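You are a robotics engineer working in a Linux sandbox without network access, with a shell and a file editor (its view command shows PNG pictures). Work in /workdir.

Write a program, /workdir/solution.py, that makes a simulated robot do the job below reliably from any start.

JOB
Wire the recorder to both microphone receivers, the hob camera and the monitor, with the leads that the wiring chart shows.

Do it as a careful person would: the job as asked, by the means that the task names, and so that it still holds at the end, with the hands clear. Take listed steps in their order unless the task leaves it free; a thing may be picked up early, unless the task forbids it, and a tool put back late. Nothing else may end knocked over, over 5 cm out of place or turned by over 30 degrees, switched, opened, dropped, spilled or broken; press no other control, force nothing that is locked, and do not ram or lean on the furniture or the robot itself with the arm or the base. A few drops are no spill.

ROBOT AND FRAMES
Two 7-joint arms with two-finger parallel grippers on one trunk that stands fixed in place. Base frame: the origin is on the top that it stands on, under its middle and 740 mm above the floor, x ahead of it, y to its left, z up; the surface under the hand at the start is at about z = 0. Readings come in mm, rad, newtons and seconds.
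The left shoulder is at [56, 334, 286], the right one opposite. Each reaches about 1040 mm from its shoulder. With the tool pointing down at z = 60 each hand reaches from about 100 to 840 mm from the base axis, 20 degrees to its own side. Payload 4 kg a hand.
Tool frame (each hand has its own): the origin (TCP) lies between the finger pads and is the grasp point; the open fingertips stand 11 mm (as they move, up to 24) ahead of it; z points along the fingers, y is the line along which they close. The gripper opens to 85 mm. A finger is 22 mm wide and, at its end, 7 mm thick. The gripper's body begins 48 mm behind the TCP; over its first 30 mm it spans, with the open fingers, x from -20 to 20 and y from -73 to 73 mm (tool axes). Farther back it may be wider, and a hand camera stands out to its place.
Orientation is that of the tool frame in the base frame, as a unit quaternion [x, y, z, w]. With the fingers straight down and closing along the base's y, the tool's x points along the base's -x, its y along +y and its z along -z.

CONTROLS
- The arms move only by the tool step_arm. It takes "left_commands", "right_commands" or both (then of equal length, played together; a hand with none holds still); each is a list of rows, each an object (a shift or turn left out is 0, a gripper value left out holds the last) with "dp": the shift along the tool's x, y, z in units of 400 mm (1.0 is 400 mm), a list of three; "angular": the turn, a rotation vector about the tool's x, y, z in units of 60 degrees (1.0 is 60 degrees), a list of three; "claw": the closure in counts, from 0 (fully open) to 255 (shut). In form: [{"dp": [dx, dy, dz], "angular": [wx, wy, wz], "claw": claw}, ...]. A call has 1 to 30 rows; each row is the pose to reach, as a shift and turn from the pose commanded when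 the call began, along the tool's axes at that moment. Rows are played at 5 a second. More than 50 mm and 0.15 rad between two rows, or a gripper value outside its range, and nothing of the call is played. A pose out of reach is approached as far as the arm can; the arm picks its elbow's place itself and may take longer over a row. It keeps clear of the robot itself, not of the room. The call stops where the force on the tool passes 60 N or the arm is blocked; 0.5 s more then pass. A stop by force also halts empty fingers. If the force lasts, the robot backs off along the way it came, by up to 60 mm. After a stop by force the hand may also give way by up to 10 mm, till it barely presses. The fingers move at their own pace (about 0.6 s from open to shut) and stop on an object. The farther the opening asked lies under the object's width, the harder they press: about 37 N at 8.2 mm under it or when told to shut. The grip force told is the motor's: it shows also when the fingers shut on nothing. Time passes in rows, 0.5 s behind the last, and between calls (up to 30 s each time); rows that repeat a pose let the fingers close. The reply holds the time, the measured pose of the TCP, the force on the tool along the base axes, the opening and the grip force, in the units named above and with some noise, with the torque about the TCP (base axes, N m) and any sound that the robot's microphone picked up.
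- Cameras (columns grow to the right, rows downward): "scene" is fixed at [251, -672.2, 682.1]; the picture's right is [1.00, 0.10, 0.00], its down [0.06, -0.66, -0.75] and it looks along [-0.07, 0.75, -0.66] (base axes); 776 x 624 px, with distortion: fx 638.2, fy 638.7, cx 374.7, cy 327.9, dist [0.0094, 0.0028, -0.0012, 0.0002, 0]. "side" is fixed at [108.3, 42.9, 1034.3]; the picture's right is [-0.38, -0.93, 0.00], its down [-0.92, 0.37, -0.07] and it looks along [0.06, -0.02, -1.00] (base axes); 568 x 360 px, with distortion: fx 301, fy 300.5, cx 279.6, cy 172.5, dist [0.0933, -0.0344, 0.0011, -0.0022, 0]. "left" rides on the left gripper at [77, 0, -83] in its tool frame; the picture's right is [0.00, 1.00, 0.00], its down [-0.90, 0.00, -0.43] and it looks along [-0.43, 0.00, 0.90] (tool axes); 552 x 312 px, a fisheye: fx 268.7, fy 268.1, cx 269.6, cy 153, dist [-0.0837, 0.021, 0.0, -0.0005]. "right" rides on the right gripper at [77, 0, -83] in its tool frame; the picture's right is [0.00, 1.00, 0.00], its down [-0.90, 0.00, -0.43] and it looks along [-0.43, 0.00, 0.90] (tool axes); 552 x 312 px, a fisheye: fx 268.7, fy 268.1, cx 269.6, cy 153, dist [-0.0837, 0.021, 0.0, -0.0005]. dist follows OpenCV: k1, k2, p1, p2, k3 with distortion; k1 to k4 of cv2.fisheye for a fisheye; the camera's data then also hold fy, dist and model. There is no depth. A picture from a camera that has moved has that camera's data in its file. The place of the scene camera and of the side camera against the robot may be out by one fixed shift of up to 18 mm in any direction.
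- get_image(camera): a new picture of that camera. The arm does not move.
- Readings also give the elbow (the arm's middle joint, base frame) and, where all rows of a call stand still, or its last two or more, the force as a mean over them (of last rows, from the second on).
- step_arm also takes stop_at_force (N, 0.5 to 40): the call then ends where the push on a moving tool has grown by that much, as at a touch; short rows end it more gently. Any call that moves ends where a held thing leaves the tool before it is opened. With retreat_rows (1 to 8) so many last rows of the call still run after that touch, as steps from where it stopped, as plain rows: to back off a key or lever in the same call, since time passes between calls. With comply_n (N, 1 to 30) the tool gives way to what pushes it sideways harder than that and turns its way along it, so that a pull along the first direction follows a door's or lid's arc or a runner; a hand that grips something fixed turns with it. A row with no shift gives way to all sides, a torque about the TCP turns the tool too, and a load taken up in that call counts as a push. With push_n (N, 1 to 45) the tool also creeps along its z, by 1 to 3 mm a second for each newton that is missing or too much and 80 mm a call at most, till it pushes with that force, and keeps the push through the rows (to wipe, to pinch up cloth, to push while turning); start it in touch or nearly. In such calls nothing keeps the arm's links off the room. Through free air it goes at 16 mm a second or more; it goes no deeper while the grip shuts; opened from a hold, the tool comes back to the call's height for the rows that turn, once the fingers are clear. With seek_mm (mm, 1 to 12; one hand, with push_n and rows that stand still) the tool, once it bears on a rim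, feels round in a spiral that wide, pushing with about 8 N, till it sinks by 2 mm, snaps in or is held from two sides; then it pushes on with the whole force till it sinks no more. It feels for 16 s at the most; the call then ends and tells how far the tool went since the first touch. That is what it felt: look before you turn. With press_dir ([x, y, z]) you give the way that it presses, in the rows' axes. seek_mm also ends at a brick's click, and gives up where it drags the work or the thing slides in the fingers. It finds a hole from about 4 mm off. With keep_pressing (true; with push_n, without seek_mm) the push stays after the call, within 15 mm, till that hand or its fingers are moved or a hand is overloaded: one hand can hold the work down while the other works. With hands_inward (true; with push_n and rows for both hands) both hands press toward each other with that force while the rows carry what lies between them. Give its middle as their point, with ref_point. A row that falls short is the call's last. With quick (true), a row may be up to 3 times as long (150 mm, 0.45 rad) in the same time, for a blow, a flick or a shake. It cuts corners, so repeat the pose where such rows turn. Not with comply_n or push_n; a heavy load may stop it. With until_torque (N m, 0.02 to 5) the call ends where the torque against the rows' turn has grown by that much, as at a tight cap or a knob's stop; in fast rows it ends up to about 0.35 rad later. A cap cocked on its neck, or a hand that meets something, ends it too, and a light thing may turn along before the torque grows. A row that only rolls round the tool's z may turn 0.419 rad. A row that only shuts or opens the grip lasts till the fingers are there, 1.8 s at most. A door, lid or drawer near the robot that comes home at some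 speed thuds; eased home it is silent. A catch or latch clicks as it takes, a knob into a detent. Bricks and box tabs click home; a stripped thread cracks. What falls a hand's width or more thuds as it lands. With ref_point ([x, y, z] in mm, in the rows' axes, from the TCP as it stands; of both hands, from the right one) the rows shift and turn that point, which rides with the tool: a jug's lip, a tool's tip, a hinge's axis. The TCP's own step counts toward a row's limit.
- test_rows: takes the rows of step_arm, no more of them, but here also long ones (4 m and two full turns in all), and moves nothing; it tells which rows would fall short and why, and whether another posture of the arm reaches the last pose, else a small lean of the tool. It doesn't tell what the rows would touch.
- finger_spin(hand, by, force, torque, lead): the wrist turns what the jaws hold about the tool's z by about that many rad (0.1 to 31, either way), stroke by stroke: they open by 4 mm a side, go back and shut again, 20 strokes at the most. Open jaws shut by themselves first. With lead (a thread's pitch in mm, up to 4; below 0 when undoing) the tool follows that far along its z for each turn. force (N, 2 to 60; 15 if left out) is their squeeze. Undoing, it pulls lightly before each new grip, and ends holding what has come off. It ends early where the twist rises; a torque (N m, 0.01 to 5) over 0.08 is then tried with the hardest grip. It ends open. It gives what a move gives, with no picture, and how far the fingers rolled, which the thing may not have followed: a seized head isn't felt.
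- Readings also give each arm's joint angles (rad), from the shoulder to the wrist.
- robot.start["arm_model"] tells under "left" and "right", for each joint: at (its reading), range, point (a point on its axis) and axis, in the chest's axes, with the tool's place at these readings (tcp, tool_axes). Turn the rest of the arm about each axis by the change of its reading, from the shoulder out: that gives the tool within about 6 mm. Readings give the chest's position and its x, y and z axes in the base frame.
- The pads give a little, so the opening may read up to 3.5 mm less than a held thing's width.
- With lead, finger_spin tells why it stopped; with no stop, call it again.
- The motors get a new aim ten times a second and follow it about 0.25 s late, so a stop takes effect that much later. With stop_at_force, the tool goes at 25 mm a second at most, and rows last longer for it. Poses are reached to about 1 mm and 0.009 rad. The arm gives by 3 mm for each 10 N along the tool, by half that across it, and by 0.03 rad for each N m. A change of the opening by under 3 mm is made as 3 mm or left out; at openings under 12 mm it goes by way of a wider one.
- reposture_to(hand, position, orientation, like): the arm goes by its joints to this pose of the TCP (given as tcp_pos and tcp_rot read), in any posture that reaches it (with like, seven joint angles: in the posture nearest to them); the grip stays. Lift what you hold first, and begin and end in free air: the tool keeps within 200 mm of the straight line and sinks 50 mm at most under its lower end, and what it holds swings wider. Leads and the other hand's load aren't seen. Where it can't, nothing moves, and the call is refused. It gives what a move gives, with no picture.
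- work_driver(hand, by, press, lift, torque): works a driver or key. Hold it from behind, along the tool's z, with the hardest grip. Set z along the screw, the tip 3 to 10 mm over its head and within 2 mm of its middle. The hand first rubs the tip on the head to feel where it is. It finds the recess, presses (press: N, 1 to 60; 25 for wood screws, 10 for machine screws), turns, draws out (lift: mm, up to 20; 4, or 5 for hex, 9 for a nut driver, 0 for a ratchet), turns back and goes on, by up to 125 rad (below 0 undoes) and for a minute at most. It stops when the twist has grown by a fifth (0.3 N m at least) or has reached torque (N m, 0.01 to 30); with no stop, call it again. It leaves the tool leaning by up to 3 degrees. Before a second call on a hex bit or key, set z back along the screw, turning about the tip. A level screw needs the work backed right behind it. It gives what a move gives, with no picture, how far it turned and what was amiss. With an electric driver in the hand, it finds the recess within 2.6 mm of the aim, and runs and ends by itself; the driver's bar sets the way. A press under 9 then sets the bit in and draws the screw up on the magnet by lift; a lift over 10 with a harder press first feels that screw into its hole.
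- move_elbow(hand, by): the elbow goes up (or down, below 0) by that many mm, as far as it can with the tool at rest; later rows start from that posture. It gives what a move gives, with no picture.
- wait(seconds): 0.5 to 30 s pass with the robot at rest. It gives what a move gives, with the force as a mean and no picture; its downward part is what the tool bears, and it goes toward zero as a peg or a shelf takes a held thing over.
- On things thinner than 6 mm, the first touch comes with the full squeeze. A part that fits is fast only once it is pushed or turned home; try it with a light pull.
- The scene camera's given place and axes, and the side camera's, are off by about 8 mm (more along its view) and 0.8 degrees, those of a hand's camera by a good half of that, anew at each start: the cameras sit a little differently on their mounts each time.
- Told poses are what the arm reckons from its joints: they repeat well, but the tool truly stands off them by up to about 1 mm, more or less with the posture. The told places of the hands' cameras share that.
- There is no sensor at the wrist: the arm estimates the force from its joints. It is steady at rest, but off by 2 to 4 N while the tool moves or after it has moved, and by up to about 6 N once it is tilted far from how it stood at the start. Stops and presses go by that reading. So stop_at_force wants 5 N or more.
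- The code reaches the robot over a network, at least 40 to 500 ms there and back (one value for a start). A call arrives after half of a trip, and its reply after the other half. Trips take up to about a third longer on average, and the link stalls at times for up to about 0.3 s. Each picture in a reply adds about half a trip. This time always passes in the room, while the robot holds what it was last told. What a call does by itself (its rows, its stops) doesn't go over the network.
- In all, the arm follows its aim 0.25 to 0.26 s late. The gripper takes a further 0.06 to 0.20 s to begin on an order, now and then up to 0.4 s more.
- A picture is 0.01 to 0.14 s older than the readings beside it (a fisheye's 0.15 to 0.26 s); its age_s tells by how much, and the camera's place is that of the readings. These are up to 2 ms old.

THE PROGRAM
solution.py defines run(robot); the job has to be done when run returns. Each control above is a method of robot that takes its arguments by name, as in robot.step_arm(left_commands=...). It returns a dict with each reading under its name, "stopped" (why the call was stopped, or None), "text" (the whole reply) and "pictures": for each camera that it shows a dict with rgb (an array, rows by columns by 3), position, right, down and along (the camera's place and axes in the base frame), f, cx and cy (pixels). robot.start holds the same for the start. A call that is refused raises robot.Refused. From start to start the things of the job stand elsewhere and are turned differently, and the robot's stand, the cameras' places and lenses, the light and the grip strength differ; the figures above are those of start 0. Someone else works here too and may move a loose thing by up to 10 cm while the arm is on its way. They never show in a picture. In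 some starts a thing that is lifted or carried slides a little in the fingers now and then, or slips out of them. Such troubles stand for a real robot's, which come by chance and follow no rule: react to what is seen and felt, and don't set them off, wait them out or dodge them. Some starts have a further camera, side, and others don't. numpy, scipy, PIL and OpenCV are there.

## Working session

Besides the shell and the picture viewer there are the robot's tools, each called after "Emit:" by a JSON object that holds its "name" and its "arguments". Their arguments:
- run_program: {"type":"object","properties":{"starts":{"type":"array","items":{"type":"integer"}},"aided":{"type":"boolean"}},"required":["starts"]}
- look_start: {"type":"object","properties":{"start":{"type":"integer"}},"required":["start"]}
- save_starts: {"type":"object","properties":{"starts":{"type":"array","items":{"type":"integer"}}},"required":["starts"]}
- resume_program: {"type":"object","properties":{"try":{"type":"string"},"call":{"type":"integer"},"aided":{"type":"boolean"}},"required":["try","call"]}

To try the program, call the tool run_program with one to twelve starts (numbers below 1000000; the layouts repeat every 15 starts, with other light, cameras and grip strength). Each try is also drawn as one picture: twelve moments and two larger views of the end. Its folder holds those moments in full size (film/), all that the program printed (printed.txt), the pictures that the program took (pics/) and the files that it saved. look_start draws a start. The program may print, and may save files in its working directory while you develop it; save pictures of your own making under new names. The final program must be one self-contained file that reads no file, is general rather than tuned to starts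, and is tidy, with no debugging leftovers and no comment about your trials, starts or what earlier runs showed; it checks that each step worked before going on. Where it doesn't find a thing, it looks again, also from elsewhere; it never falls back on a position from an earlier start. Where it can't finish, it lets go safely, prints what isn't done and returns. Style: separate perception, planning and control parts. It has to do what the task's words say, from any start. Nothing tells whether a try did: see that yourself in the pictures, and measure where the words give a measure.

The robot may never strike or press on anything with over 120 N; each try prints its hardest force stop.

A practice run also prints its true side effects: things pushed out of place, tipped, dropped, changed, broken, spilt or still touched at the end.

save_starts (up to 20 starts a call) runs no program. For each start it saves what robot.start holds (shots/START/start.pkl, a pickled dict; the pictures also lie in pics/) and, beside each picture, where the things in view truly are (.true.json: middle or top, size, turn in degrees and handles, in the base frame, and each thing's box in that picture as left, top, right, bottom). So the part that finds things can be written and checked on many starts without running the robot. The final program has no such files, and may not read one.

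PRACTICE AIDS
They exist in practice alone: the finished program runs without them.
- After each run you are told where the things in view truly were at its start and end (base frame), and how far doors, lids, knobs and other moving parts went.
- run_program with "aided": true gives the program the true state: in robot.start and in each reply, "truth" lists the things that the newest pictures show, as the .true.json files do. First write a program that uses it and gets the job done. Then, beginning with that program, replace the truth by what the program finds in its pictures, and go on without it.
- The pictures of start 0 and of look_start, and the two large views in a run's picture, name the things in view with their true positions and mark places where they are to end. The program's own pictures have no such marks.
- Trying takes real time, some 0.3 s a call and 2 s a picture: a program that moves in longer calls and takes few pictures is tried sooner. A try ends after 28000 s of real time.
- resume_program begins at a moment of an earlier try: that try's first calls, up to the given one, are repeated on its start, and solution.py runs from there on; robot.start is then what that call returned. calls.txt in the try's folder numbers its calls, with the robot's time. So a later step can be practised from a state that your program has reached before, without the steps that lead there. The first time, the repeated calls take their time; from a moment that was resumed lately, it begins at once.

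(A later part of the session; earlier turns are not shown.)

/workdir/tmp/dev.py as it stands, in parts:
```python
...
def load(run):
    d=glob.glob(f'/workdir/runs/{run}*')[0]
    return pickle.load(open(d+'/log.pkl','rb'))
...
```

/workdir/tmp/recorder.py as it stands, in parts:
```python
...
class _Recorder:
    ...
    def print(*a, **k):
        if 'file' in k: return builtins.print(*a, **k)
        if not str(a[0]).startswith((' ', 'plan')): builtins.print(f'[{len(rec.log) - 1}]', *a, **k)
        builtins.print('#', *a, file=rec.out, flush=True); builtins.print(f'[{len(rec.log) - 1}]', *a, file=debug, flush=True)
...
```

```bash
cd /workdir && cat src/4_control.py
```

```text
# ======================================================================================
# Control
# ======================================================================================

class Refusal(Setback):
    """The robot turned a call down, and nothing moved."""


class Link:
    """The line to the robot, with its latest readings."""

    def __init__(self, robot):
        self.robot = robot
        self.reading = robot.start
        self.sounds = []        # a snap for each plug that went home, a pop for each that came out

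    def ask(self, name, **arguments):
        try:
            return getattr(self.robot, name)(**arguments)
        except self.robot.Refused as refusal:
            raise Refusal(f"{name} was refused: {refusal}") from refusal

    def act(self, name, **arguments):
        self.reading = self.ask(name, **arguments)
        self.sounds += re.findall("snap|pop", str(self.reading.get("heard")))
        return self.reading


class Hand:
    """One arm with its gripper and camera."""
    CLAW_COUNTS = ((0, 22, 38.4, 85.3), (255, 190, 140, 0))

    def __init__(self, link, side):
        self.link = link
        self.side = side
        self.camera = Camera(link.reading["pictures"][side], self.pose)

    def _read(self, name):
        return np.array(self.link.reading[f"{self.side}_{name}"], float)

    @property
    def pose(self):
        return frame(self._read("tcp_pos"), Rotation.from_quat(self._read("tcp_rot")).as_matrix())

    @property
    def posture(self):
        return self._read("joint angles")

    @property
    def width(self):
        return float(self._read("width"))

    def picture(self):
        self.link.act("wait", seconds=0.5)
        return Picture(self.link.ask("get_image", camera=self.side)["pictures"][self.side]["rgb"], self.camera, self.pose)

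    def _rows(self, poses, stride):
        """Rows of step_arm that pass through the poses, at most stride mm apart."""
        origin, rows = inverse(self.pose), []
        for last, pose in zip([self.pose, *poses], poses):
            distance, angle = separation(last, pose)
            count = max(1, int(np.ceil(max(distance / stride, angle / 0.12))))
            for share in np.arange(1, count + 1) / count:
                step = origin @ blend(last, pose, share)
                spin = Rotation.from_matrix(step[:3, :3]).as_rotvec()
                rows.append({"dp": (step[:3, 3] / 400).tolist(), "angular": (spin / rad(60)).tolist()})
        return rows

    def _step(self, rows, **options):
        return self.link.act("step_arm", **{f"{self.side}_commands": rows}, **options)

    def can_glide(self, poses):
        rows = self._rows(poses, np.inf)[:30]
        return "fall short" not in self.link.ask("test_rows", **{f"{self.side}_commands": rows})["text"]

    def glide(self, poses, stride=35, **guard):
        """Moves the tool through the poses on straight lines and makes sure that it arrived."""
        poses = list(poses)
        while poses:
            count = max(n for n in range(1, len(poses) + 1) if n == 1 or len(self._rows(poses[:n], stride)) < 30)
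            for way in (poses[:count], poses[count - 1:count]):
                rows = self._rows(way, stride)
                stopped = self._step(rows + rows[-1:], **guard)["stopped"]
                distance, angle = separation(self.pose, way[-1])
                if stopped or distance < 3 and angle < 0.04:
                    break
            if stopped or distance > 5 or angle > 0.06:
                raise Setback(f"the {self.side} hand did not arrive ({stopped or f'{distance:.0f} mm short'})")
            poses = poses[count:]

    def feel(self, pose, force):
        """Moves slowly toward the pose until something pushes back; tells whether it did."""
        stride = max(4, separation(self.pose, pose)[0] / 29)
        return bool(self._step(self._rows([pose], stride), stop_at_force=force)["stopped"])

    def seek(self, direction, tip):
        """Feels round for a hole and pushes into it. The tool gives way about the tip, a point in its own frame."""
        self._step([{}] * 10, push_n=30, seek_mm=5, press_dir=(self.pose[:3, :3].T @ direction).tolist(), ref_point=tip.tolist())

    def open_to(self, width):
        """Sets the opening; 0 shuts the fingers on whatever is between them."""
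        self._step([{"claw": int(round(np.interp(width, *self.CLAW_COUNTS)))}] * 2)

    def repose(self, arm, way, stretch):
        """Goes through the postures by the joints, in stretches short enough to keep to the planned line."""
        for posture in way:
            count = int(np.ceil(np.abs(posture - self.posture).max() / stretch))
            for like in np.linspace(self.posture, posture, count + 1)[1:]:
                pose = arm.pose(like)
                stopped = self.link.act("reposture_to", hand=self.side, position=pose[:3, 3].tolist(), like=like.tolist(),
                                        orientation=Rotation.from_matrix(pose[:3, :3]).as_quat().tolist())["stopped"]
                if stopped or separation(self.pose, pose)[0] > 15:
                    raise Setback(f"the {self.side} arm did not arrive ({stopped or 'out of reach'})")


class Arms:
    """Moves one arm at a time through free air, with the other parked at its own side."""

    def __init__(self, robot):
        self.link = Link(robot)
        self.hands = {side: Hand(self.link, side) for side in SIDES}
        self.models = {side: ArmModel(robot.start, side) for side in SIDES}
        self.room = Room(self.models)
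        self.cameras = [block(x, y, z, bottom=z) for x, y, z in
                        (shot["position"] for name, shot in robot.start["pictures"].items() if name not in SIDES)]
        self.router = Router(self.room)
        self.parked = set()

    @property
    def working_hand(self):
        return self.hands[min(SIDES, key=self.change_cost)]

    def rise(self):
        """Lifts both hands off their starting places, up and away from the chart."""
        for hand in self.hands.values():
            x, _, z = hand.pose[:3, 3]
            hand.glide([shift(min(0, 380 - x), 0, max(0, 400 - z)) @ hand.pose], stride=45)
            hand.open_to(TRAVEL_OPENING)

    def _obstacle(self, side):
        return self.room.arm_blocks(side, self.hands[side].posture)

    def _travel(self, side, posture):
        hand, others = self.hands[side], self._obstacle(opposite(side))
        try:
            hand.repose(self.models[side], self.router.route(side, hand.posture, posture, others), stretch=0.7)
        except Refusal:
            hand.repose(self.models[side], self.router.route(side, hand.posture, posture, others), stretch=0.25)

    def park(self, side):
        """Brings the hand out to the arm's own side, and away from the fixed cameras."""
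        if side in self.parked:
            return
        x, y, _ = self.models[side].base
        forward, outward, heading = grid((-100, 0, 120, 240), (330, 240), rad(np.arange(0, 360, 30)))
        poses = shift(x + forward, y + np.sign(y) * outward, 400) @ pointing_down(heading, 0)
        hiding = 1 - gap(self.cameras, hand_balls(poses, TRAVEL_OPENING), HAND_RADII, most=150) / 150
        costs = 3 * hiding + (330 - outward) / 100 + np.abs(forward - 60) / 200
        posture = self.router.best_posture(side, self.hands[side].posture, poses, costs, self._obstacle(opposite(side)))[1]
        if posture is None:
            raise Setback(f"no place to park the {side} arm")
        self._travel(side, posture)
        self.parked.add(side)

    def go(self, side, posture):
        self.park(opposite(side))
        self.parked.discard(side)
        self._travel(side, posture)
        return self.hands[side]

    def retire(self):
        """Leaves both hands well clear of the work."""
        for side in sorted(SIDES, key=lambda side: self.hands[side].pose[2, 3]):
            try:
                self.park(side)
            except Setback as setback:
                print(f"The {side} arm stays where it is: {setback}.")

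    def starts(self):
        """Each arm's posture, with what it costs to change over to that arm."""
        return {side: (hand.posture, self.change_cost(side)) for side, hand in self.hands.items()}

    def change_cost(self, side):
        return 1.0 if side in self.parked and opposite(side) not in self.parked else 0.0

    def look(self, poses, costs, sides=SIDES):
        """Takes a picture from the best of the tool poses that an arm can reach, or gives None."""
        options = [(*self.router.best_posture(side, self.hands[side].posture, poses, costs + self.change_cost(side),
                                              self.room.parked(opposite(side))), side) for side in sides]
        for _, posture, side in sorted(options, key=lambda option: option[0]):
            try:
                if posture is not None:
                    return self.go(side, posture).picture()
            except Setback as setback:
                print(f"No look with the {side} hand: {setback}.")
        return None


class Handling:
    """Carries out a move with one hand, which already hovers over its spot."""
    SNAG = 11           # a pull of so many N on the cable ends a carry

    def __init__(self, hand, move):
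        self.hand = hand
        self.move = move
        self.path = move.path
        self.taken = False

    @property
    def holding(self):
        return self.taken and self.hand.width > 2

    def _check_hold(self, square=False):
        """Makes sure by their opening that the fingers hold the thing, and if asked that they hold it squarely."""
        under, over = self.move.leeway
        if not -under < self.hand.width - self.move.width < (1.8 if square else over):
            raise Setback(f"the fingers hold {self.hand.width:.1f} mm instead of {self.move.width:.1f} mm")

    def take(self):
        """Feels its way down to the table, shuts the fingers and makes sure of what they hold."""
        hand, grasp = self.hand, self.path[GRASP]
        hand.open_to(self.move.opening)
        if not hand.can_glide(self.path[:GRASP + 1]):
            raise Setback("the hand can't reach down there")
        hand.glide(self.path[:ABOVE + 1], stride=25)
        height = hand.pose[2, 3] - grasp[2, 3] + 1.2 if hand.feel(shift(z=-5) @ grasp, force=6) else 0
        print("   height", round(height, 1))
        if height > 4.5:
            raise Setback(f"the fingers met something {height:.0f} mm too early")
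        hand.glide([shift(z=height) @ grasp])
        hand.open_to(0)
        print("   width", hand.width)
        self.path = shift(z=hand.pose[2, 3] - grasp[2, 3]) @ self.path
        self._check_hold()
        self.taken = True
        self._check_hold(square=bool(self.move.socket))

    def carry(self):
        """Goes along the path up to its last step."""
        self.hand.glide(self.path[GRASP + 1:-1], stride=22, stop_at_force=self.SNAG)
        self._check_hold()

    def lay_down(self):
        if self.hand.feel(self.path[-1], force=7) and self.hand.pose[2, 3] > self.path[-1][2, 3] + 6:
            raise Setback("something lies in the place that was to be free")

    def put_back(self, way):
        """Goes back as far as the cable lets it, and feels its way down from there."""
        try:
            self.hand.glide(way[:-1], stride=22, stop_at_force=self.SNAG)
        finally:
            self.hand.feel(shift(z=way[-1][2, 3] - self.hand.pose[2, 3]) @ self.hand.pose, force=7)

    def plug_in(self, socket):
        """From just before the socket's mouth, feels the plug in and pushes till it snaps home."""
        hand, plug, home = self.hand, self.move.plug, self.path[-1]
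        seat = socket.pose @ shift(-BODY_HALF)
        stand_off = socket.shape.tip_length + STAND_OFF
        ahead = find_along(hand.picture(), plug.colour, plug.shape, seat @ shift(-stand_off), np.arange(-14, 14.1, 0.5))
        print("   in hand", ahead)
        if ahead is None or abs(ahead) > 10:
            raise Setback("the plug has shifted in the fingers")
        for _ in range(3):
            depth = self._push_home(socket, home)
            if depth is None:
                return
            jammed = hand.pose
            if depth > 4:
                home = straightened(home, jammed, socket)
            hand.glide([shift(*(-(depth + 8) * seat[:3, 0])) @ jammed, shift(*(-stand_off * seat[:3, 0])) @ home], stride=6)
            self._check_hold(square=True)
        raise Setback("the plug did not go home")

    def _push_home(self, socket, home):
        """Gives None once the plug has snapped in, else how deep its tip got."""
        hand, inward, length = self.hand, socket.pose[:3, 0], socket.shape.tip_length
        heard_before = len(hand.link.sounds)

        def snapped():
            return "snap" in hand.link.sounds[heard_before:]

        def depth():
            return length + (hand.pose[:3, 3] - home[:3, 3]) @ inward

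        touched = hand.feel(shift(*(8 * inward)) @ home, force=7)
        print("   touch", (hand.pose[:3, 3] - home[:3, 3]).round(1))
        if touched and not snapped() and depth() < 9:
            hand.seek(inward, place(inverse(home) @ socket.pose, [[length, 0, 0]])[0])
            print("   seek", (hand.pose[:3, 3] - home[:3, 3]).round(1), round(np.degrees(separation(hand.pose, home)[1]), 1), snapped())
        if touched and not snapped() and depth() > 2:
            hand.feel(shift(*((length - depth() + 35) * inward)) @ hand.pose, force=30)
            print("   push", (hand.pose[:3, 3] - home[:3, 3]).round(1), snapped())
        return None if snapped() else depth()

    def let_go(self):
        """Opens the fingers and draws them out upward between their pads' planes, then also away from the devices."""
        hand = self.hand
        hand.open_to(max(hand.width + 10, self.move.release if self.taken else self.move.opening))
        closing = hand.pose[:3, 1]
        clear = shift(*(28 * unit(np.array([0, 0, 1]) - closing[2] * closing))) @ hand.pose
        back = 15 if self.move.socket and clear[2, 3] > self.path[-1][2, 3] + 15 else 0
        hand.glide([clear, shift(-back, 0, max(125 - clear[2, 3], 25)) @ clear])
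        hand.open_to(TRAVEL_OPENING)
```

```bash
cd /workdir && cat src/5_job.py; cat tmp/describe.py tmp/recorder.py; cat tmp/pr.sh
```

```text
# ======================================================================================
# The job
# ======================================================================================

class Survey:
    """Finds and names the sockets, calibrates the hand cameras on them and reads the chart."""

    def __init__(self, arms):
        self.arms = arms
        self.pictures = []
        self.sightings = []

    def _look(self, side, target, heading, distance):
        picture = self.arms.look(*views(target, heading, 35, distance), sides=(side,))
        if picture:
            self.pictures.append(picture)
            self.sightings += find_plates(picture)

    def find_sockets(self):
        for side, y, distance in (("right", -170, 300), ("left", 170, 300), ("left", 500, 300), ("right", -500, 300),
                                  ("right", -80, 240), ("right", 120, 240), ("left", 350, 240), ("left", 650, 240)):
            self._look(side, (320, y, SOCKET_HEIGHT), 0, distance)
            sockets = name_sockets(locate_sockets(self.sightings))
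            if sockets:
                self.arms.room.set_devices(sockets)
                return sockets
        raise Setback("the sockets were not all found")

    def calibrate(self, side, sockets):
        """Looks at the sockets within the arm's reach from both sides and from the front."""
        base = self.arms.models[side].base
        places = np.array([socket.pose[:3, 3] for socket in sockets.values()])
        middle = places.mean(axis=0)
        middle[1] = np.clip((middle[1] + base[1]) / 2, places[:, 1].min() + 100, places[:, 1].max() - 100)
        for heading, distance in ((35, 230), (0, 210), (-35, 230))[::1 if side == "left" else -1]:
            self._look(side, middle, heading, distance)

    def read_chart(self, sockets):
        x, y, _ = sockets["CAM"].pose[:3, 3]
        for beside, distance in ((0, 450), (150, 430), (-150, 430), (0, 560)):
            picture = self.arms.look(*views((x + 280, y + beside, 200), 0, 65, distance))
            colours = picture and read_chart(picture)
            if colours:
                return dict(zip(colours, CHART_ROWS))
        raise Setback("the wiring chart could not be read")

    def run(self):
        """Gives the sockets by name, and the names of each lead's two sockets by its colour."""
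        sockets = self.find_sockets()
        self.calibrate("left", sockets)
        leads = self.read_chart(sockets)
        self.calibrate("right", sockets)
        sockets = name_sockets(locate_sockets(self.sightings)) or sockets
        self.arms.room.set_devices(sockets)
        measure_ground(self.pictures, sockets)
        return sockets, leads


class Wiring:
    """Plugs in one lead after the other, looking at the table anew before every move."""
    ROUNDS = 4
    MOVES_FOR_A_LEAD = 12   # in each round
    CLEARING_MOVES = 3      # to get another lead's plugs away from a lead's sockets
    STANDING_OUT = 2.7      # a plug that is further out than this is not home

    def __init__(self, arms, sockets, leads):
        self.arms = arms
        self.sockets = sockets
        self.leads = leads
        self.colours = {name: colour for colour, names in leads.items() for name in names}
        self.table = Table(sockets, {colour: sockets[names[0]].shape for colour, names in leads.items()})
        self.planner = MovePlanner(arms.room, self.table, sockets)
        self.seated = set()     # sockets whose plug was heard to snap in and is seen to be home
        self.clearing_left = dict.fromkeys(leads, self.CLEARING_MOVES)

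    def open_sockets(self, colour):
        return [name for name in self.leads[colour] if name not in self.seated]

    def inspect(self, names):
        """Looks at the sockets from close by, and once more from the side at those that don't seem right."""
        for heading in (0, 30):
            waiting, names = sorted(names, key=lambda name: self.sockets[name].pose[1, 3]), []
            while waiting:
                places = np.array([self.sockets[name].pose[:3, 3] for name in waiting])
                count = np.sum(places[:, 1] < places[0, 1] + 150)
                picture = self.arms.look(*views(places[:count].mean(axis=0), heading, 15, 180 + 12 * count))
                for name in waiting[:count]:
                    out = picture and self.table.inspect(picture, name, self.colours[name])
                    print("   inspect", name, out)
                    if out is None or out > self.STANDING_OUT:
                        names.append(name)
                waiting = waiting[count:]
        self.seated -= set(names)

    def _look_down(self, x, y, distance):
        picture = self.arms.look(*views((x, y, 0), 0, 0, distance))
        if picture:
            self.table.add(picture)

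    def find_plugs(self, colour):
        """Looks down from both sides of where the lead's plugs were last seen, then from elsewhere, then along its cable."""
        table = self.table
        y = table.last_seen.get(colour, np.mean([self.sockets[name].pose[1, 3] for name in self.leads[colour]]))
        way = 1 if self.arms.working_hand.pose[1, 3] < y else -1
        spots = ((130, -100), (130, 100), (130, -260), (130, 260), (210, 0), (60, 0), (130, -450), (130, 450))
        for number, (before, beside) in enumerate(spots):
            well_seen = all(plug.sure and table.baseline(plug) > 110 for plug in table.loose(colour))
            if not table.missing(colour) and (well_seen or number > 3):
                break
            self._look_down(table.ground.front - before, y + way * beside, 400)
        for _ in range(4):
            if table.missing(colour) and (spot := table.unexplored(colour)) is not None:
                self._look_down(*spot[:2], 220)
        return table.loose(colour)

    def tasks(self, colour):
        """What could be moved next for the lead, the most pressing first, as plugs with the sockets to make way for.

        Another lead's plug that lies close before one of its sockets would later be out of the fingers' reach.
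        """
        names = self.open_sockets(colour)
        part_way = [self.table.inserted[name] for name in names if name in self.table.inserted]
        places = np.array([self.sockets[name].pose[:2, 3] for name in names])
        in_the_way = [plug for plug in self.table.plugs if plug.colour != colour and self.open_sockets(plug.colour)
                      and (np.abs(plug.place - places) < CRAMPED - 10).all(axis=1).any()]
        clearing = [([plug], names) for plug in in_the_way if self.clearing_left[colour] > 0]
        return [([plug], ()) for plug in part_way] + clearing + [(self.table.loose(colour), ())]

    def choose(self, colour):
        for plugs, make_way in self.tasks(colour):
            names = self.open_sockets(plugs[0].colour if plugs else colour)
            move = self.planner.best_move(plugs, names, self.arms.starts(), make_way=make_way)
            print("plan", describe(move))
            if move:
                return move, make_way
        return None, ()

    def plan(self, colour):
        """Chooses a move, brings the hand over its spot, and settles the move from a close look."""
        self.find_plugs(colour)
        for tolerance in (2, 4, np.inf):
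            move, make_way = self.choose(colour)
            if move is None:
                return None
            hand = self.arms.go(move.side, move.posture)
            if move.plug.socket:
                return move
            self.table.add(hand.picture())
            plugs = list(filter(move.plug.is_at, self.table.plugs))
            if not plugs:
                self.table.forget(but_last=True)
                raise Setback("a plug no longer lies where it was seen")
            settled = self.planner.best_move(plugs, self.open_sockets(move.plug.colour), {move.side: (hand.posture, 0)},
                                             near=move.spot, make_way=make_way)
            print("  ->", describe(settled))
            if settled and settled.cost < move.cost + tolerance:
                self.clearing_left[colour] -= bool(make_way)
                return settled
            self.planner.failed.append(move.path[GRASP])
        return None

    def carry_out(self, move):
        handling = Handling(self.arms.hands[move.side], move)
        heard_before = len(self.arms.link.sounds)
        touched = {move.plug.socket} - {None}
        try:
            handling.take()
            handling.carry()
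            if move.socket:
                touched.add(move.socket)
                handling.plug_in(self.sockets[move.socket])
                self.seated.add(move.socket)
            else:
                handling.lay_down()
        except Setback as setback:
            print("   setback", setback)
            self.planner.note_failure(move)
            if handling.holding:
                touched = {move.plug.socket} - {None}
                handling.put_back(self.planner.way_back(move, handling.hand.pose))
            raise
        finally:
            if handling.taken and not touched:
                self.planner.note_shift(move, handling.hand.pose)
            self.table.forget()
            handling.let_go()
            if "pop" in self.arms.link.sounds[heard_before:]:
                print("   POP")
                touched |= self.seated
            self.inspect(touched)

    def wire(self, colour):
        impasses = 0
        for _ in range(self.MOVES_FOR_A_LEAD):
            if not self.open_sockets(colour) or impasses == 2:
                return
            try:
                move = self.plan(colour)
                if move:
                    self.carry_out(move)
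                else:
                    impasses += 1
                    self.table.forget()
            except Setback as setback:
                print(f"The {colour} lead: {setback}.")

    def order(self):
        """The leads in the job's order; of the two microphones', the one with a plug nearer the devices goes first."""
        first, second, *rest = self.leads
        nearness = {colour: max((plug.place[0] for plug in self.find_plugs(colour)), default=0)
                    for colour in (first, second)}
        return sorted(nearness, key=nearness.get, reverse=True) + rest

    def run(self):
        colours = self.order()
        for _ in range(self.ROUNDS):
            for colour in colours:
                self.wire(colour)
            self.inspect(self.seated)
            if len(self.seated) == len(self.sockets):
                return


def run(robot):
    arms = Arms(robot)
    wiring = None
    try:
        arms.rise()
        wiring = Wiring(arms, *Survey(arms).run())
        wiring.run()
    except Setback as setback:
        print(f"Stopped: {setback}.")
    finally:
        arms.retire()
    missing = [name for row in CHART_ROWS for name in row if wiring is None or name not in wiring.seated]
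    if missing:
        print(f"Not done: no plug is home in {', '.join(missing)}.")
    else:
        print("All four leads are plugged in at both ends.")


def describe(m):
    if m is None: return 'NONE'
    g=m.path[GRASP]; e=m.path[-1]; hd=lambda T:np.degrees(np.arctan2(-T[0,1],T[1,1])+0)
    return f"{m.cost:.1f} {m.side[0]} {m.plug.colour} {'cable' if m.width<6 else 'pin' if m.width<7 else 'edge' if m.width==12 else 'ENDS' if m.width>40 else 'body'} plug{m.plug.place.round()} h{np.degrees(heading_of(m.plug.pose)):.0f} spot{m.spot.round()} hand{hd(g):.0f} tilt{np.degrees(np.arcsin(-g[2,0])):.0f} open{m.opening:.0f} -> {m.socket or e[:2,3].round()} h{hd(e):.0f}"


# ---- development only: records every call
import pickle as _pickle, time as _time, traceback as _traceback
_plain_run = run
class _Recorder:
    def __init__(s, robot):
        s._robot = robot; s.start = robot.start; s.Refused = robot.Refused; s.log = [('start', {}, robot.start)]
        s.out = open('trace.txt', 'w'); s.cpu = _time.process_time()
    def __getattr__(s, name):
        def call(**kw):
            cpu = _time.process_time() - s.cpu
            try:
                r = getattr(s._robot, name)(**kw)
            except s.Refused as e:
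                s.log.append((name, kw, str(e))); print(len(s.log) - 1, name, 'REFUSED', e, file=s.out, flush=True); raise
            s.log.append((name, kw, r)); s.cpu = _time.process_time()
            h = kw.get('hand') or kw.get('camera') or ('left' if 'left_commands' in kw else 'right')
            opts = {k: v for k, v in kw.items() if k in ('stop_at_force', 'push_n', 'seek_mm')}
            extra = {k: str(v)[:90] for k, v in r.items() if not k.startswith(('left_', 'right_', 'chest', 'left joints', 'right joints', 'taken')) and k not in ('text', 'clock', 'stopped', 'pictures', 'truth')}
            print(len(s.log) - 1, name[:6], h[0], r.get('clock', ''), f'cpu{cpu:.1f}' if cpu > 0.5 else '', opts or '', r.get(h + '_tcp_pos', ''), r.get(h + '_wrist_force', ''), r.get(h + '_width', ''), extra or '',
                  r['text'][:150] if name == 'test_rows' else '', file=s.out, flush=True)
            return r
        return call
def run(robot):
    global print
    import builtins
    rec = _Recorder(robot); debug = open('debug.txt', 'w')
    def print(*a, **k):
        if 'file' in k: return builtins.print(*a, **k)
        if not str(a[0]).startswith((' ', 'plan')): builtins.print(f'[{len(rec.log) - 1}]', *a, **k)
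        builtins.print('#', *a, file=rec.out, flush=True); builtins.print(f'[{len(rec.log) - 1}]', *a, file=debug, flush=True)
    try:
        _plain_run(rec)
    except Exception:
        print(_traceback.format_exc())
    finally:
        _pickle.dump(rec.log, open('log.pkl', 'wb'))
#!/bin/bash
# short log of runs: pr.sh 019_start3 ...
for r in "$@"; do for d in /workdir/runs/$r; do echo "== $(basename $d)"; f=$d/debug.txt; [ -f $f ] || f=$d/printed.txt
grep -v -e "inspect.* -\?[012]\.[0-9]*\(e-[0-9]*\)\?$" -e "   touch" -e "^\[[0-9]*\] plan [0-9]" -e "in hand -\?[0-4]\." -e "True$" -e "   setback" $f | sed -E 's/([0-9]\.[0-9])[0-9]+/\1/; s/ spot\[[^]]*\]//; s/ +/ /g; s/\. / /g; s/\.\]/]/g' | cut -c1-200; done; done
```

```bash
cd /workdir && ls runs | tail -12; grep -n -B14 -A14 "17 mm short" runs/025_start58/trace.txt | cut -c1-220 | head -80
```

```text
024_start55
024_start56
025_start57
025_start58
025_start59
025_start63
025_start64
025_start66
025_start67
025_start69
025_start70
025_start71
78-75 step_a r 133.9   [255.1, 113.5, 25.6] [-1.4, 1.4, 1.6] 27.2  
79-76 step_a r 135.4   [255.0, 113.5, 25.5] [-1.3, 1.3, 1.6] 14.8  
80-#    width 14.8
81-77 step_a r 149.0  {'stop_at_force': 11} [253.0, 345.6, 62.1] [1.9, 0.4, 0.0] 14.8  
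82-78 wait r 150.2   [253.0, 345.7, 62.4] [1.9, 0.4, 0.2] 14.8  
83-79 get_im r        
84-#    in hand 0.0
85-80 step_a r 153.0  {'stop_at_force': 7} [279.9, 345.6, 60.8] [-0.4, 0.1, 0.2] 14.8 {'stopped in row 10 (right hand)': 'the force on the tool changed by as much as was asked; the commanded pose now lies on the '} 
86-#    touch [-17.4  -0.1  -0.2]
87-81 step_a r 156.5  {'stop_at_force': 30} [307.1, 345.6, 59.1] [-27.1, -10.1, 5.8] 14.8 {'heard': 'snap'} 
88-#    push [ 9.8 -0.1 -1.9] True
89-82 step_a r 158.2   [307.1, 345.6, 59.2] [0.3, -1.2, 2.5] 26.4  
90-83 step_a r 159.7   [318.3, 348.9, 142.9] [2.4, 1.4, 10.6] 26.8  
91-84 step_a r 160.7   [287.7, 341.8, 108.8] [0.3, 1.4, 1.2] 26.4  
92:# The blue lead: the right hand did not arrive (17 mm short).
93-85 repost r 162.5   [247.7, 285.0, 216.7] [2.7, -1.0, 0.6] 26.4  
94-86 repost r 164.3   [212.7, 194.5, 303.9] [1.2, 0.9, 0.0] 26.4  
95-87 wait r 165.5   [212.3, 194.9, 303.0] [0.7, 0.8, -0.1] 26.4  
96-88 get_im r        
97-89 repost r 168.4 cpu0.8  [184.8, 101.8, 315.8] [0.8, -0.1, 0.1] 26.4  
98-90 repost r 170.2   [159.5, -5.7, 303.1] [-2.4, 0.1, 2.1] 26.4  
99-91 wait r 171.4   [159.6, -5.4, 303.0] [-2.4, 0.0, 2.0] 26.4  
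100-92 get_im r        
101-93 repost r 175.1 cpu0.8  [335.1, -120.8, 326.6] [-0.3, 0.8, 2.4] 26.4  
102-94 repost r 177.4   [408.7, -321.3, 350.6] [1.2, 0.8, 1.0] 26.4  
103-95 repost r 179.8   [350.2, -528.1, 376.1] [0.5, -1.9, 2.0] 26.4  
104-96 repost r 182.3   [179.6, -660.1, 399.6] [-0.1, 0.9, 1.0] 26.4  
105-97 repost l 184.6   [242.6, 565.5, 389.5] [-0.8, 2.8, 0.5] 45.2  
106-98 repost l 187.6   [259.0, 475.2, 369.8] [-3.0, 3.4, -0.8] 45.2  
```

```bash
cd /workdir/tmp && cat dev.py t39.py t37.py t36.py t4.py t38.py
```

```text
import pickle,time,sys,glob,os
os.system(f'cat /workdir/src/[1-5]*.py > /workdir/tmp/m{os.getpid()}.tmp; mv /workdir/tmp/m{os.getpid()}.tmp /workdir/tmp/main.py')
sys.path.insert(0,'/workdir/tmp')
from main import *
import main
np.set_printoptions(precision=2,suppress=True,linewidth=180)
def load(run):
    d=glob.glob(f'/workdir/runs/{run}*')[0]
    return pickle.load(open(d+'/log.pkl','rb'))
def tool(r,s): return frame(r[s+'_tcp_pos'],Rotation.from_quat(r[s+'_tcp_rot']).as_matrix())
def pictures(log):
    out={}; last=log[0][2]; cams={s:Camera(last['pictures'][s],tool(last,s)) for s in SIDES}
    for i,(n,kw,r) in enumerate(log):
        if n=='get_image':
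            s=kw['camera']; p=Picture(r['pictures'][s]['rgb'],cams[s],tool(last,s)); p.reading=last; p.n=i; p.side=s; out[i]=p
        elif isinstance(r,dict) and 'clock' in r: last=r
    return out
def truth(start):
    import json
    T={}
    for f in glob.glob(f'/workdir/shots/{start%15}/pics/*.true.json'):
        for t in json.load(open(f))['things']:
            if 'plug' in t['name']:
                h=rad(t['yaw']+90); back=10 if 'jack' in t['name'] else -0.5
                T[(t['name'].split()[0],t['centre'][0]-back*np.cos(h),t['centre'][1]-back*np.sin(h))]=wrap(h)
    return [(*k,v) for k,v in T.items()]
def show(ims,cols,scale=1,gain=1.0):
    from mont import mont
    mont([np.ascontiguousarray(np.clip(i,0,255).astype(np.uint8)[...,::-1] if i.ndim==3 else np.dstack([np.clip(i,0,255).astype(np.uint8)]*3)) for i in ims],cols,scale,'/workdir/tmp/v.png',gain)
def surveyed(run):
    P=list(pictures(load(run)).values())
    k=[i for i,p in enumerate(P) if i>5 and p.eye[2]>350 and abs(p.tool[2,2])>.95][0]
    S=[p for p in P[:k] if abs(p.tool[2,2])>.62]
    d=glob.glob(f'/workdir/runs/{run}*')[0]+'/survey.pkl'
    if os.path.exists(d):
        cams,poses=pickle.load(open(d,'rb'))
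        for p in P: p.camera.mount,p.camera.ground=cams[p.side]
        return P,{n:Socket(JACK if r else VIDEO,T,[]) for n,(r,T) in poses.items()}
    N=name_sockets(locate_sockets([s for p in S for s in find_plates(p)])); measure_ground(S,N)
    pickle.dump(({p.side:(p.camera.mount,p.camera.ground) for p in P},{n:(s.shape.round,s.pose) for n,s in N.items()}),open(d,'wb'))
    return P,N
def draw(p,blocks,k=3,gain=1.6):
    im=np.clip(cv2.resize(p.rgb,None,fx=k,fy=k,interpolation=cv2.INTER_CUBIC)*gain,0,255).astype(np.uint8)
    for x,y,top,hx,hy,r,h,bot in blocks:
        if hy>500: continue
        T=shift(x,y,0)@turn('z',h); hx+=r; hy+=r
        c=np.array([[-hx,-hy],[hx,-hy],[hx,hy],[-hx,hy],[-hx,-hy]])
        L=[(np.r_[a,top],np.r_[b,top]) for a,b in zip(c,c[1:])]+[(np.r_[a,max(bot,0)],np.r_[a,top]) for a in c[[0,3]]]
        for a,b in L:
            cv2.polylines(im,[np.int32((p.project(place(T,np.linspace(a,b,10)))+.5)*k-.5)],False,(255,0,255),1)
    return im
SH=dict(red=JACK,blue=JACK,yellow=VIDEO,green=VIDEO); ROWS=dict(zip(SH,CHART_ROWS))
def describe(m):
    if m is None: return 'NONE'
    g=m.path[GRASP]; e=m.path[-1]; hd=lambda T:np.degrees(np.arctan2(-T[0,1],T[1,1])+0)
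    return f"{m.cost:.1f} {m.side} {'cable' if m.width<6 else 'body'} plug{m.plug.place.round()} h{np.degrees(heading_of(m.plug.pose)):.0f} spot{m.spot.round()} hand{hd(g):.0f} tilt{np.degrees(np.arcsin(-g[2,0])):.0f} open{m.opening:.0f} -> {m.socket or e[:2,3].round()} h{hd(e):.0f} q{m.posture.round(1)}"
# tail evidence in hand, and of sure plugs on the table
import sys; A=sys.argv[1:]
from dev import *
import re
COL={n:c for c,ns in ROWS.items() for n in ns}
for run in A:
    P,N=surveyed(run); P={p.n:p for p in P}; d=glob.glob(f'/workdir/runs/{run}*')[0]; out=[]; last=None
    for l in open(d+'/debug.txt'):
        m=re.search(r'  -> .* -> (MIC 1|MIC 2|CAM|MON|CHEF|HOST|CAMERA|MONITOR) h',l)
        if m: last=m[1]
        m=re.match(r'\[(\d+)\]\s+in hand (\S+)',l)
        if m and m[2]!='None':
            p=P[int(m[1])]; s=N[last]; c=COL[last]
            pose=s.pose@shift(-BODY_HALF-s.shape.tip_length-STAND_OFF+float(m[2]))
            dk,cb=tail_evidence(p,tint(p.rgb,p.camera.ground,c),pose)
            out.append(f'{m[1]}{c[0]} {dk:.2f} {cb:.2f}')
    print(run[4:],' | '.join(out))
# plan from recorded pictures: t37.py run:n,n,n:colour ...
import sys; A=sys.argv[1:]
from lay import *
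import importlib
exec(open('describe.py').read())
ims=[]
for a in A:
    r,ns,c=a.split(':')
    sys.argv=['t20',r]; import t20; importlib.reload(t20)
    N,P=t20.N,t20.P; start=load(r)[0][2]; arms={s:ArmModel(start,s) for s in SIDES}; R=Room(arms); R.set_devices(N)
    ns=[min(P,key=lambda k:abs(k-int(n))) for n in ns.split(',')]
    T=Table(N,SH); T.inserted=t20.seated_at(ns[0])
    for n in ns: T.add(P[n])
    M=MovePlanner(R,T,N); t=time.time(); rd=P[ns[-1]].reading
    m=M.best_move(T.loose(c),[n for n in ROWS[c] if n not in T.inserted],{s:(np.array(rd[s+'_joint angles']),0) for s in SIDES})
    print(a,f' {time.time()-t:.1f}s',[(g.place.round().tolist(),g.sure,len(g.cable)) for g in T.loose(c)],'\n   ',describe(m).replace('. ',' ').replace('.]',']'))
    im=plot(T,N,arms,a)
    if m:
        y0=N['CAM'].pose[1,3]+500; k=.55; pts=place(m.path[GRASP:],[[0,0,FINGERTIP]])[:,0]
        cv2.polylines(im,[np.int32(np.c_[(y0-pts[:,1])*k,(380-pts[:,0])*k])],False,(255,0,255),1)
    ims.append(im)
show(ims,3,1,1)
# detection regression: old (src_v2) against new
import sys; A=sys.argv[1:]
from dev import *
import types,re
old=types.ModuleType('old'); sys.modules['old']=old
exec(''.join(open(f).read() for f in sorted(glob.glob('/workdir/src_v2/[1-5]*.py'))),old.__dict__)
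OSH={c:(old.JACK if s is JACK else old.VIDEO) for c,s in SH.items()}
COL={n:c for c,ns in ROWS.items() for n in ns}
for a in A:
    run,*rng=a.split(':'); lo,hi=map(int,rng[0].split('-')) if rng else (0,9999)
    P,N=surveyed(run); G=Ground(N); d=glob.glob(f'/workdir/runs/{run}*')[0]
    ins=[m for m in (re.match(r'\[(\d+)\]\s+inspect (.*) (\S+)$',l) for l in open(d+'/debug.txt')) if m]
    tot=0
    for p in P[6:]:
        if not lo<=p.n<=hi or abs(p.tool[2,2])<.6: continue
        S={}
        for m in ins:
            if int(m[1])<=p.n:
                if m[3]=='None': S.pop(m[2],None)
                else: S[m[2]]=Plug(COL[m[2]],N[m[2]].shape,N[m[2]].pose@shift(-BODY_HALF),socket=m[2])
        if p.tool[2,3]<85 : continue
        new=Look(p,G,SH,S.values()).plugs; was=old.Look(p,G,OSH,S.values()).plugs; tot+=len(was)
        f=lambda g:f"{g.colour[0]}{g.shape.width}{g.place.round().astype(int).tolist()}h{np.degrees(heading_of(g.pose)):.0f}d{p.distance(g.pose[:3,3]):.0f}"
        out=[('NEW ' if g.sure else 'glimpse ')+f(g) for g in new if not g.sure or not any(g.is_at(o) for o in was)]+['LOST '+f(o) for o in was if not any(g.is_at(o) and g.sure for g in new)]
        if out: print(run[4:],p.n,' | '.join(out))
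    print(run,'total',tot)
# offline planner test on the first overviews of each layout
import sys; A=sys.argv[1:]
from lay import *
exec(open('describe.py').read())
for st in map(int,A):
    T,N,arms,start=initial(st); R=Room(arms); R.set_devices(N)
    M=MovePlanner(R,T,N); print('start',st,len(T.plugs))
    for c in SH:
        t=time.time(); m=M.best_move(T.loose(c),ROWS[c],{s:(np.array(start[s+'_joint angles']),0) for s in SIDES})
        print(f' {time.time()-t:.1f}s',[int(g.place[0]) for g in T.loose(c)],describe(m).replace('. ',' ').replace('.]',']'))
# t38.py run:n ... : full pictures nearest to n
from dev import *
ims=[];C={}
for a in sys.argv[1:]:
    r,n=a.split(':'); n=int(n)
    if r not in C: C[r]=pictures(load(r))
    P=C[r]; k=min(P,key=lambda k:abs(k-n))
    im=np.ascontiguousarray(np.clip(P[k].rgb[:280,60:480]*1.3,0,255).astype(np.uint8)); cv2.putText(im,f'{r[-2:]}:{k}',(3,275),0,0.5,(255,0,255),1); ims.append(im)
show(ims,3,1.0,1.0)
```

```bash
cd /workdir/tmp && python - <<'E'
from dev import *
L=load('025_start58')
for i in range(80,86):
    n,kw,r=L[i]
    rows=kw.get('right_commands') or []
    print(i,n,len(rows),rows[-1:] , {k:v for k,v in kw.items() if k!='right_commands'})
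    print('   ',r['text'][:900].replace('\n',' | '))
E
```

```text
80 step_arm 14 [{'dp': [-0.1298520718819134, -5.496328101628478e-05, 0.01523631061649871], 'angular': [0.001989740829418181, 0.0026373267275070656, 0.0008361757070674567]}] {'stop_at_force': 7}
    clock: 153.0 | left_tcp_pos: [180.3, 660.2, 400.3] | left_tcp_rot: [-0.707, 0.708, -0.001, 0.0] | left_wrist_force: [-0.9, 1.0, -0.6] | left_torque: [-0.13, -0.27, 0.05] | left_width: 45.2 | left_gripper_force: 0.1 | left_joint angles: [-1.182, 0.087, 0.052, 1.468, -0.007, 1.588, 2.805] | left_elbow: [69.1, 367.1, 705.3] | right_tcp_pos: [279.9, 345.6, 60.8] | right_tcp_rot: [0.0, 0.999, 0.001, 0.045] | right_wrist_force: [-0.4, 0.1, 0.2] | right_torque: [-0.09, 0.16, 0.0] | right_width: 14.8 | right_gripper_force: 22.5 | right_joint angles: [1.215, 1.237, -0.339, 0.55, 0.414, 1.367, 1.731] | right_elbow: [203.9, 39.9, 426.0] | right joints allow a turn about the tool's z of: [5.061, -1.396] | chest position: [0.0, -0.0, 285.8] | chest axes: [[1.0, 0.0, 0.0], [0.0, 1.0, 0.0], [0.0, 0.0, 1.0]] | stopped in row 10 (right hand): the force on the tool changed by as much as was asked; the commanded pose now lies on the row's line, 
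81 step_arm 14 [{'dp': [-0.13041544775848407, -0.0001383665165546688, 0.011772761817982636], 'angular': [-1.6772624669250494e-20, -2.198366544553223e-18, -2.8959659348929725e-21]}] {'stop_at_force': 30}
    clock: 156.5 | left_tcp_pos: [180.3, 660.1, 400.3] | left_tcp_rot: [-0.707, 0.708, -0.001, 0.0] | left_wrist_force: [-0.9, 1.0, -0.6] | left_torque: [-0.15, -0.26, 0.03] | left_width: 45.2 | left_gripper_force: 0.1 | left_joint angles: [-1.182, 0.087, 0.052, 1.468, -0.007, 1.588, 2.805] | left_elbow: [69.1, 367.1, 705.3] | right_tcp_pos: [307.1, 345.6, 59.1] | right_tcp_rot: [-0.004, 1.0, -0.008, 0.026] | right_wrist_force: [-27.1, -10.1, 5.8] | right_torque: [-0.27, 0.57, -0.45] | right_width: 14.8 | right_gripper_force: 22.4 | right_joint angles: [1.19, 1.318, -0.349, 0.361, 0.393, 1.485, 1.834] | right_elbow: [216.1, 46.1, 393.2] | right joints allow a turn about the tool's z of: [5.061, -1.222] | chest position: [0.0, -0.0, 285.8] | chest axes: [[1.0, 0.0, 0.0], [0.0, 1.0, 0.0], [0.0, 0.0, 1.0]] | heard: snap
82 step_arm 2 [{'claw': 175}] {}
    clock: 158.2 | left_tcp_pos: [180.3, 660.1, 400.2] | left_tcp_rot: [-0.707, 0.708, -0.001, 0.0] | left_wrist_force: [-1.7, 1.5, 0.3] | left_mean force: [-1.72, 1.57, 0.27] | left_torque: [-0.22, -0.33, -0.06] | left_width: 45.2 | left_gripper_force: 0.2 | left_joint angles: [-1.182, 0.087, 0.052, 1.468, -0.007, 1.588, 2.805] | left_elbow: [69.1, 367.1, 705.3] | right_tcp_pos: [307.1, 345.6, 59.2] | right_tcp_rot: [-0.004, 1.0, -0.007, 0.026] | right_wrist_force: [0.3, -1.2, 2.5] | right_mean force: [0.33, -1.28, 2.25] | right_torque: [0.11, 0.2, -0.03] | right_width: 26.4 | right_gripper_force: 0.1 | right_joint angles: [1.19, 1.318, -0.349, 0.36, 0.393, 1.485, 1.834] | right_elbow: [217.0, 46.0, 393.1] | right joints allow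 a turn about the tool's z of: [5.061, -1.222] | chest position: [0.0, -0.0, 285.8] | chest axes: [[1.0, 0.0, 0.0], [0.0, 1.0, 0.0], [0.0, 0.0, 1.0]]
83 step_arm 4 [{'dp': [0.02890894497895971, -0.0010556240235983694, -0.16622639694729544], 'angular': [-3.3827490606702215e-18, 1.0496037402595874e-17, -2.9798006267424223e-19]}] {}
    clock: 159.7 | left_tcp_pos: [180.3, 660.1, 400.4] | left_tcp_rot: [-0.707, 0.708, -0.001, 0.0] | left_wrist_force: [-1.9, 1.4, 0.1] | left_torque: [-0.26, -0.37, -0.06] | left_width: 45.2 | left_gripper_force: 0.2 | left_joint angles: [-1.18, 0.087, 0.052, 1.468, -0.007, 1.588, 2.805] | left_elbow: [69.1, 367.1, 705.3] | right_tcp_pos: [318.3, 348.9, 142.9] | right_tcp_rot: [0.004, 0.999, 0.012, 0.051] | right_wrist_force: [2.4, 1.4, 10.6] | right_torque: [-0.17, 0.54, -0.2] | right_width: 26.8 | right_gripper_force: 0.3 | right_joint angles: [1.206, 1.237, -0.33, 0.274, 0.403, 1.593, 1.845] | right_elbow: [206.9, 38.9, 426.0] | right joints allow a turn about the tool's z of: [4.887, -1.222] | chest position: [0.0, -0.1, 285.8] | chest axes: [[1.0, 0.0, 0.0002], [0.0, 1.0, 0.0002], [-0.0002, -0.0002, 1.0]]
84 step_arm 2 [{'dp': [0.06965032682883518, -0.008787256042866716, 0.03765733234414473], 'angular': [0.03566516653578943, 0.04780678410786096, -0.016539398877849356]}] {}
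    clock: 160.7 | left_tcp_pos: [180.4, 660.1, 400.2] | left_tcp_rot: [-0.707, 0.708, -0.001, 0.0] | left_wrist_force: [-1.8, 1.5, 0.0] | left_torque: [-0.27, -0.38, -0.04] | left_width: 45.2 | left_gripper_force: 0.1 | left_joint angles: [-1.18, 0.087, 0.052, 1.468, -0.007, 1.588, 2.805] | left_elbow: [69.1, 367.1, 705.3] | right_tcp_pos: [287.7, 341.8, 108.8] | right_tcp_rot: [-0.007, 1.0, -0.019, 0.02] | right_wrist_force: [0.3, 1.4, 1.2] | right_torque: [-0.2, 0.08, 0.07] | right_width: 26.4 | right_gripper_force: 0.1 | right_joint angles: [1.227, 1.29, -0.346, 0.258, 0.38, 1.634, 1.845] | right_elbow: [201.9, 48.1, 404.1] | right joints allow a turn about the tool's z of: [4.887, -1.222] | chest position: [0.0, -0.0, 285.8] | chest axes: [[1.0, 0.0, 0.0], [0.0, 1.0, 0.0], [0.0, 0.0, 1.0]]
85 reposture_to 0 [] {'hand': 'right', 'position': [247.5464053913259, 285.19450925732093, 216.47406315973444], 'like': [1.2104229557067288, 0.9631121343247049, -0.17313952972391772, 0.6225157483664421, 0.10894661694072966, 1.6084250995770055, 1.8979919881376381], 'orientation': [-0.03388084491874084, 0.9990329834502703, -0.016974998040291806, -0.022294298992711542]}
    clock: 162.5 | left_tcp_pos: [180.4, 660.1, 400.1] | left_tcp_rot: [-0.707, 0.708, -0.002, -0.001] | left_wrist_force: [-1.9, 1.5, 0.0] | left_torque: [-0.28, -0.38, -0.04] | left_width: 45.2 | left_gripper_force: 0.0 | left_joint angles: [-1.18, 0.089, 0.052, 1.468, -0.007, 1.588, 2.805] | left_elbow: [69.1, 367.1, 705.3] | right_tcp_pos: [247.7, 285.0, 216.7] | right_tcp_rot: [-0.032, 0.999, -0.017, -0.022] | right_wrist_force: [2.7, -1.0, 0.6] | right_torque: [0.18, 0.52, -0.08] | right_width: 26.4 | right_gripper_force: 0.2 | right_joint angles: [1.206, 0.963, -0.188, 0.621, 0.122, 1.611, 1.89] | right_elbow: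 [187.9, -10.0, 527.1] | chest position: [0.0, -0.0, 285.8] | chest axes: [[1.0, 0.0, 0.0], [0.0, 1.0, 0.0], [0.0, 0.0, 1.0]]
```

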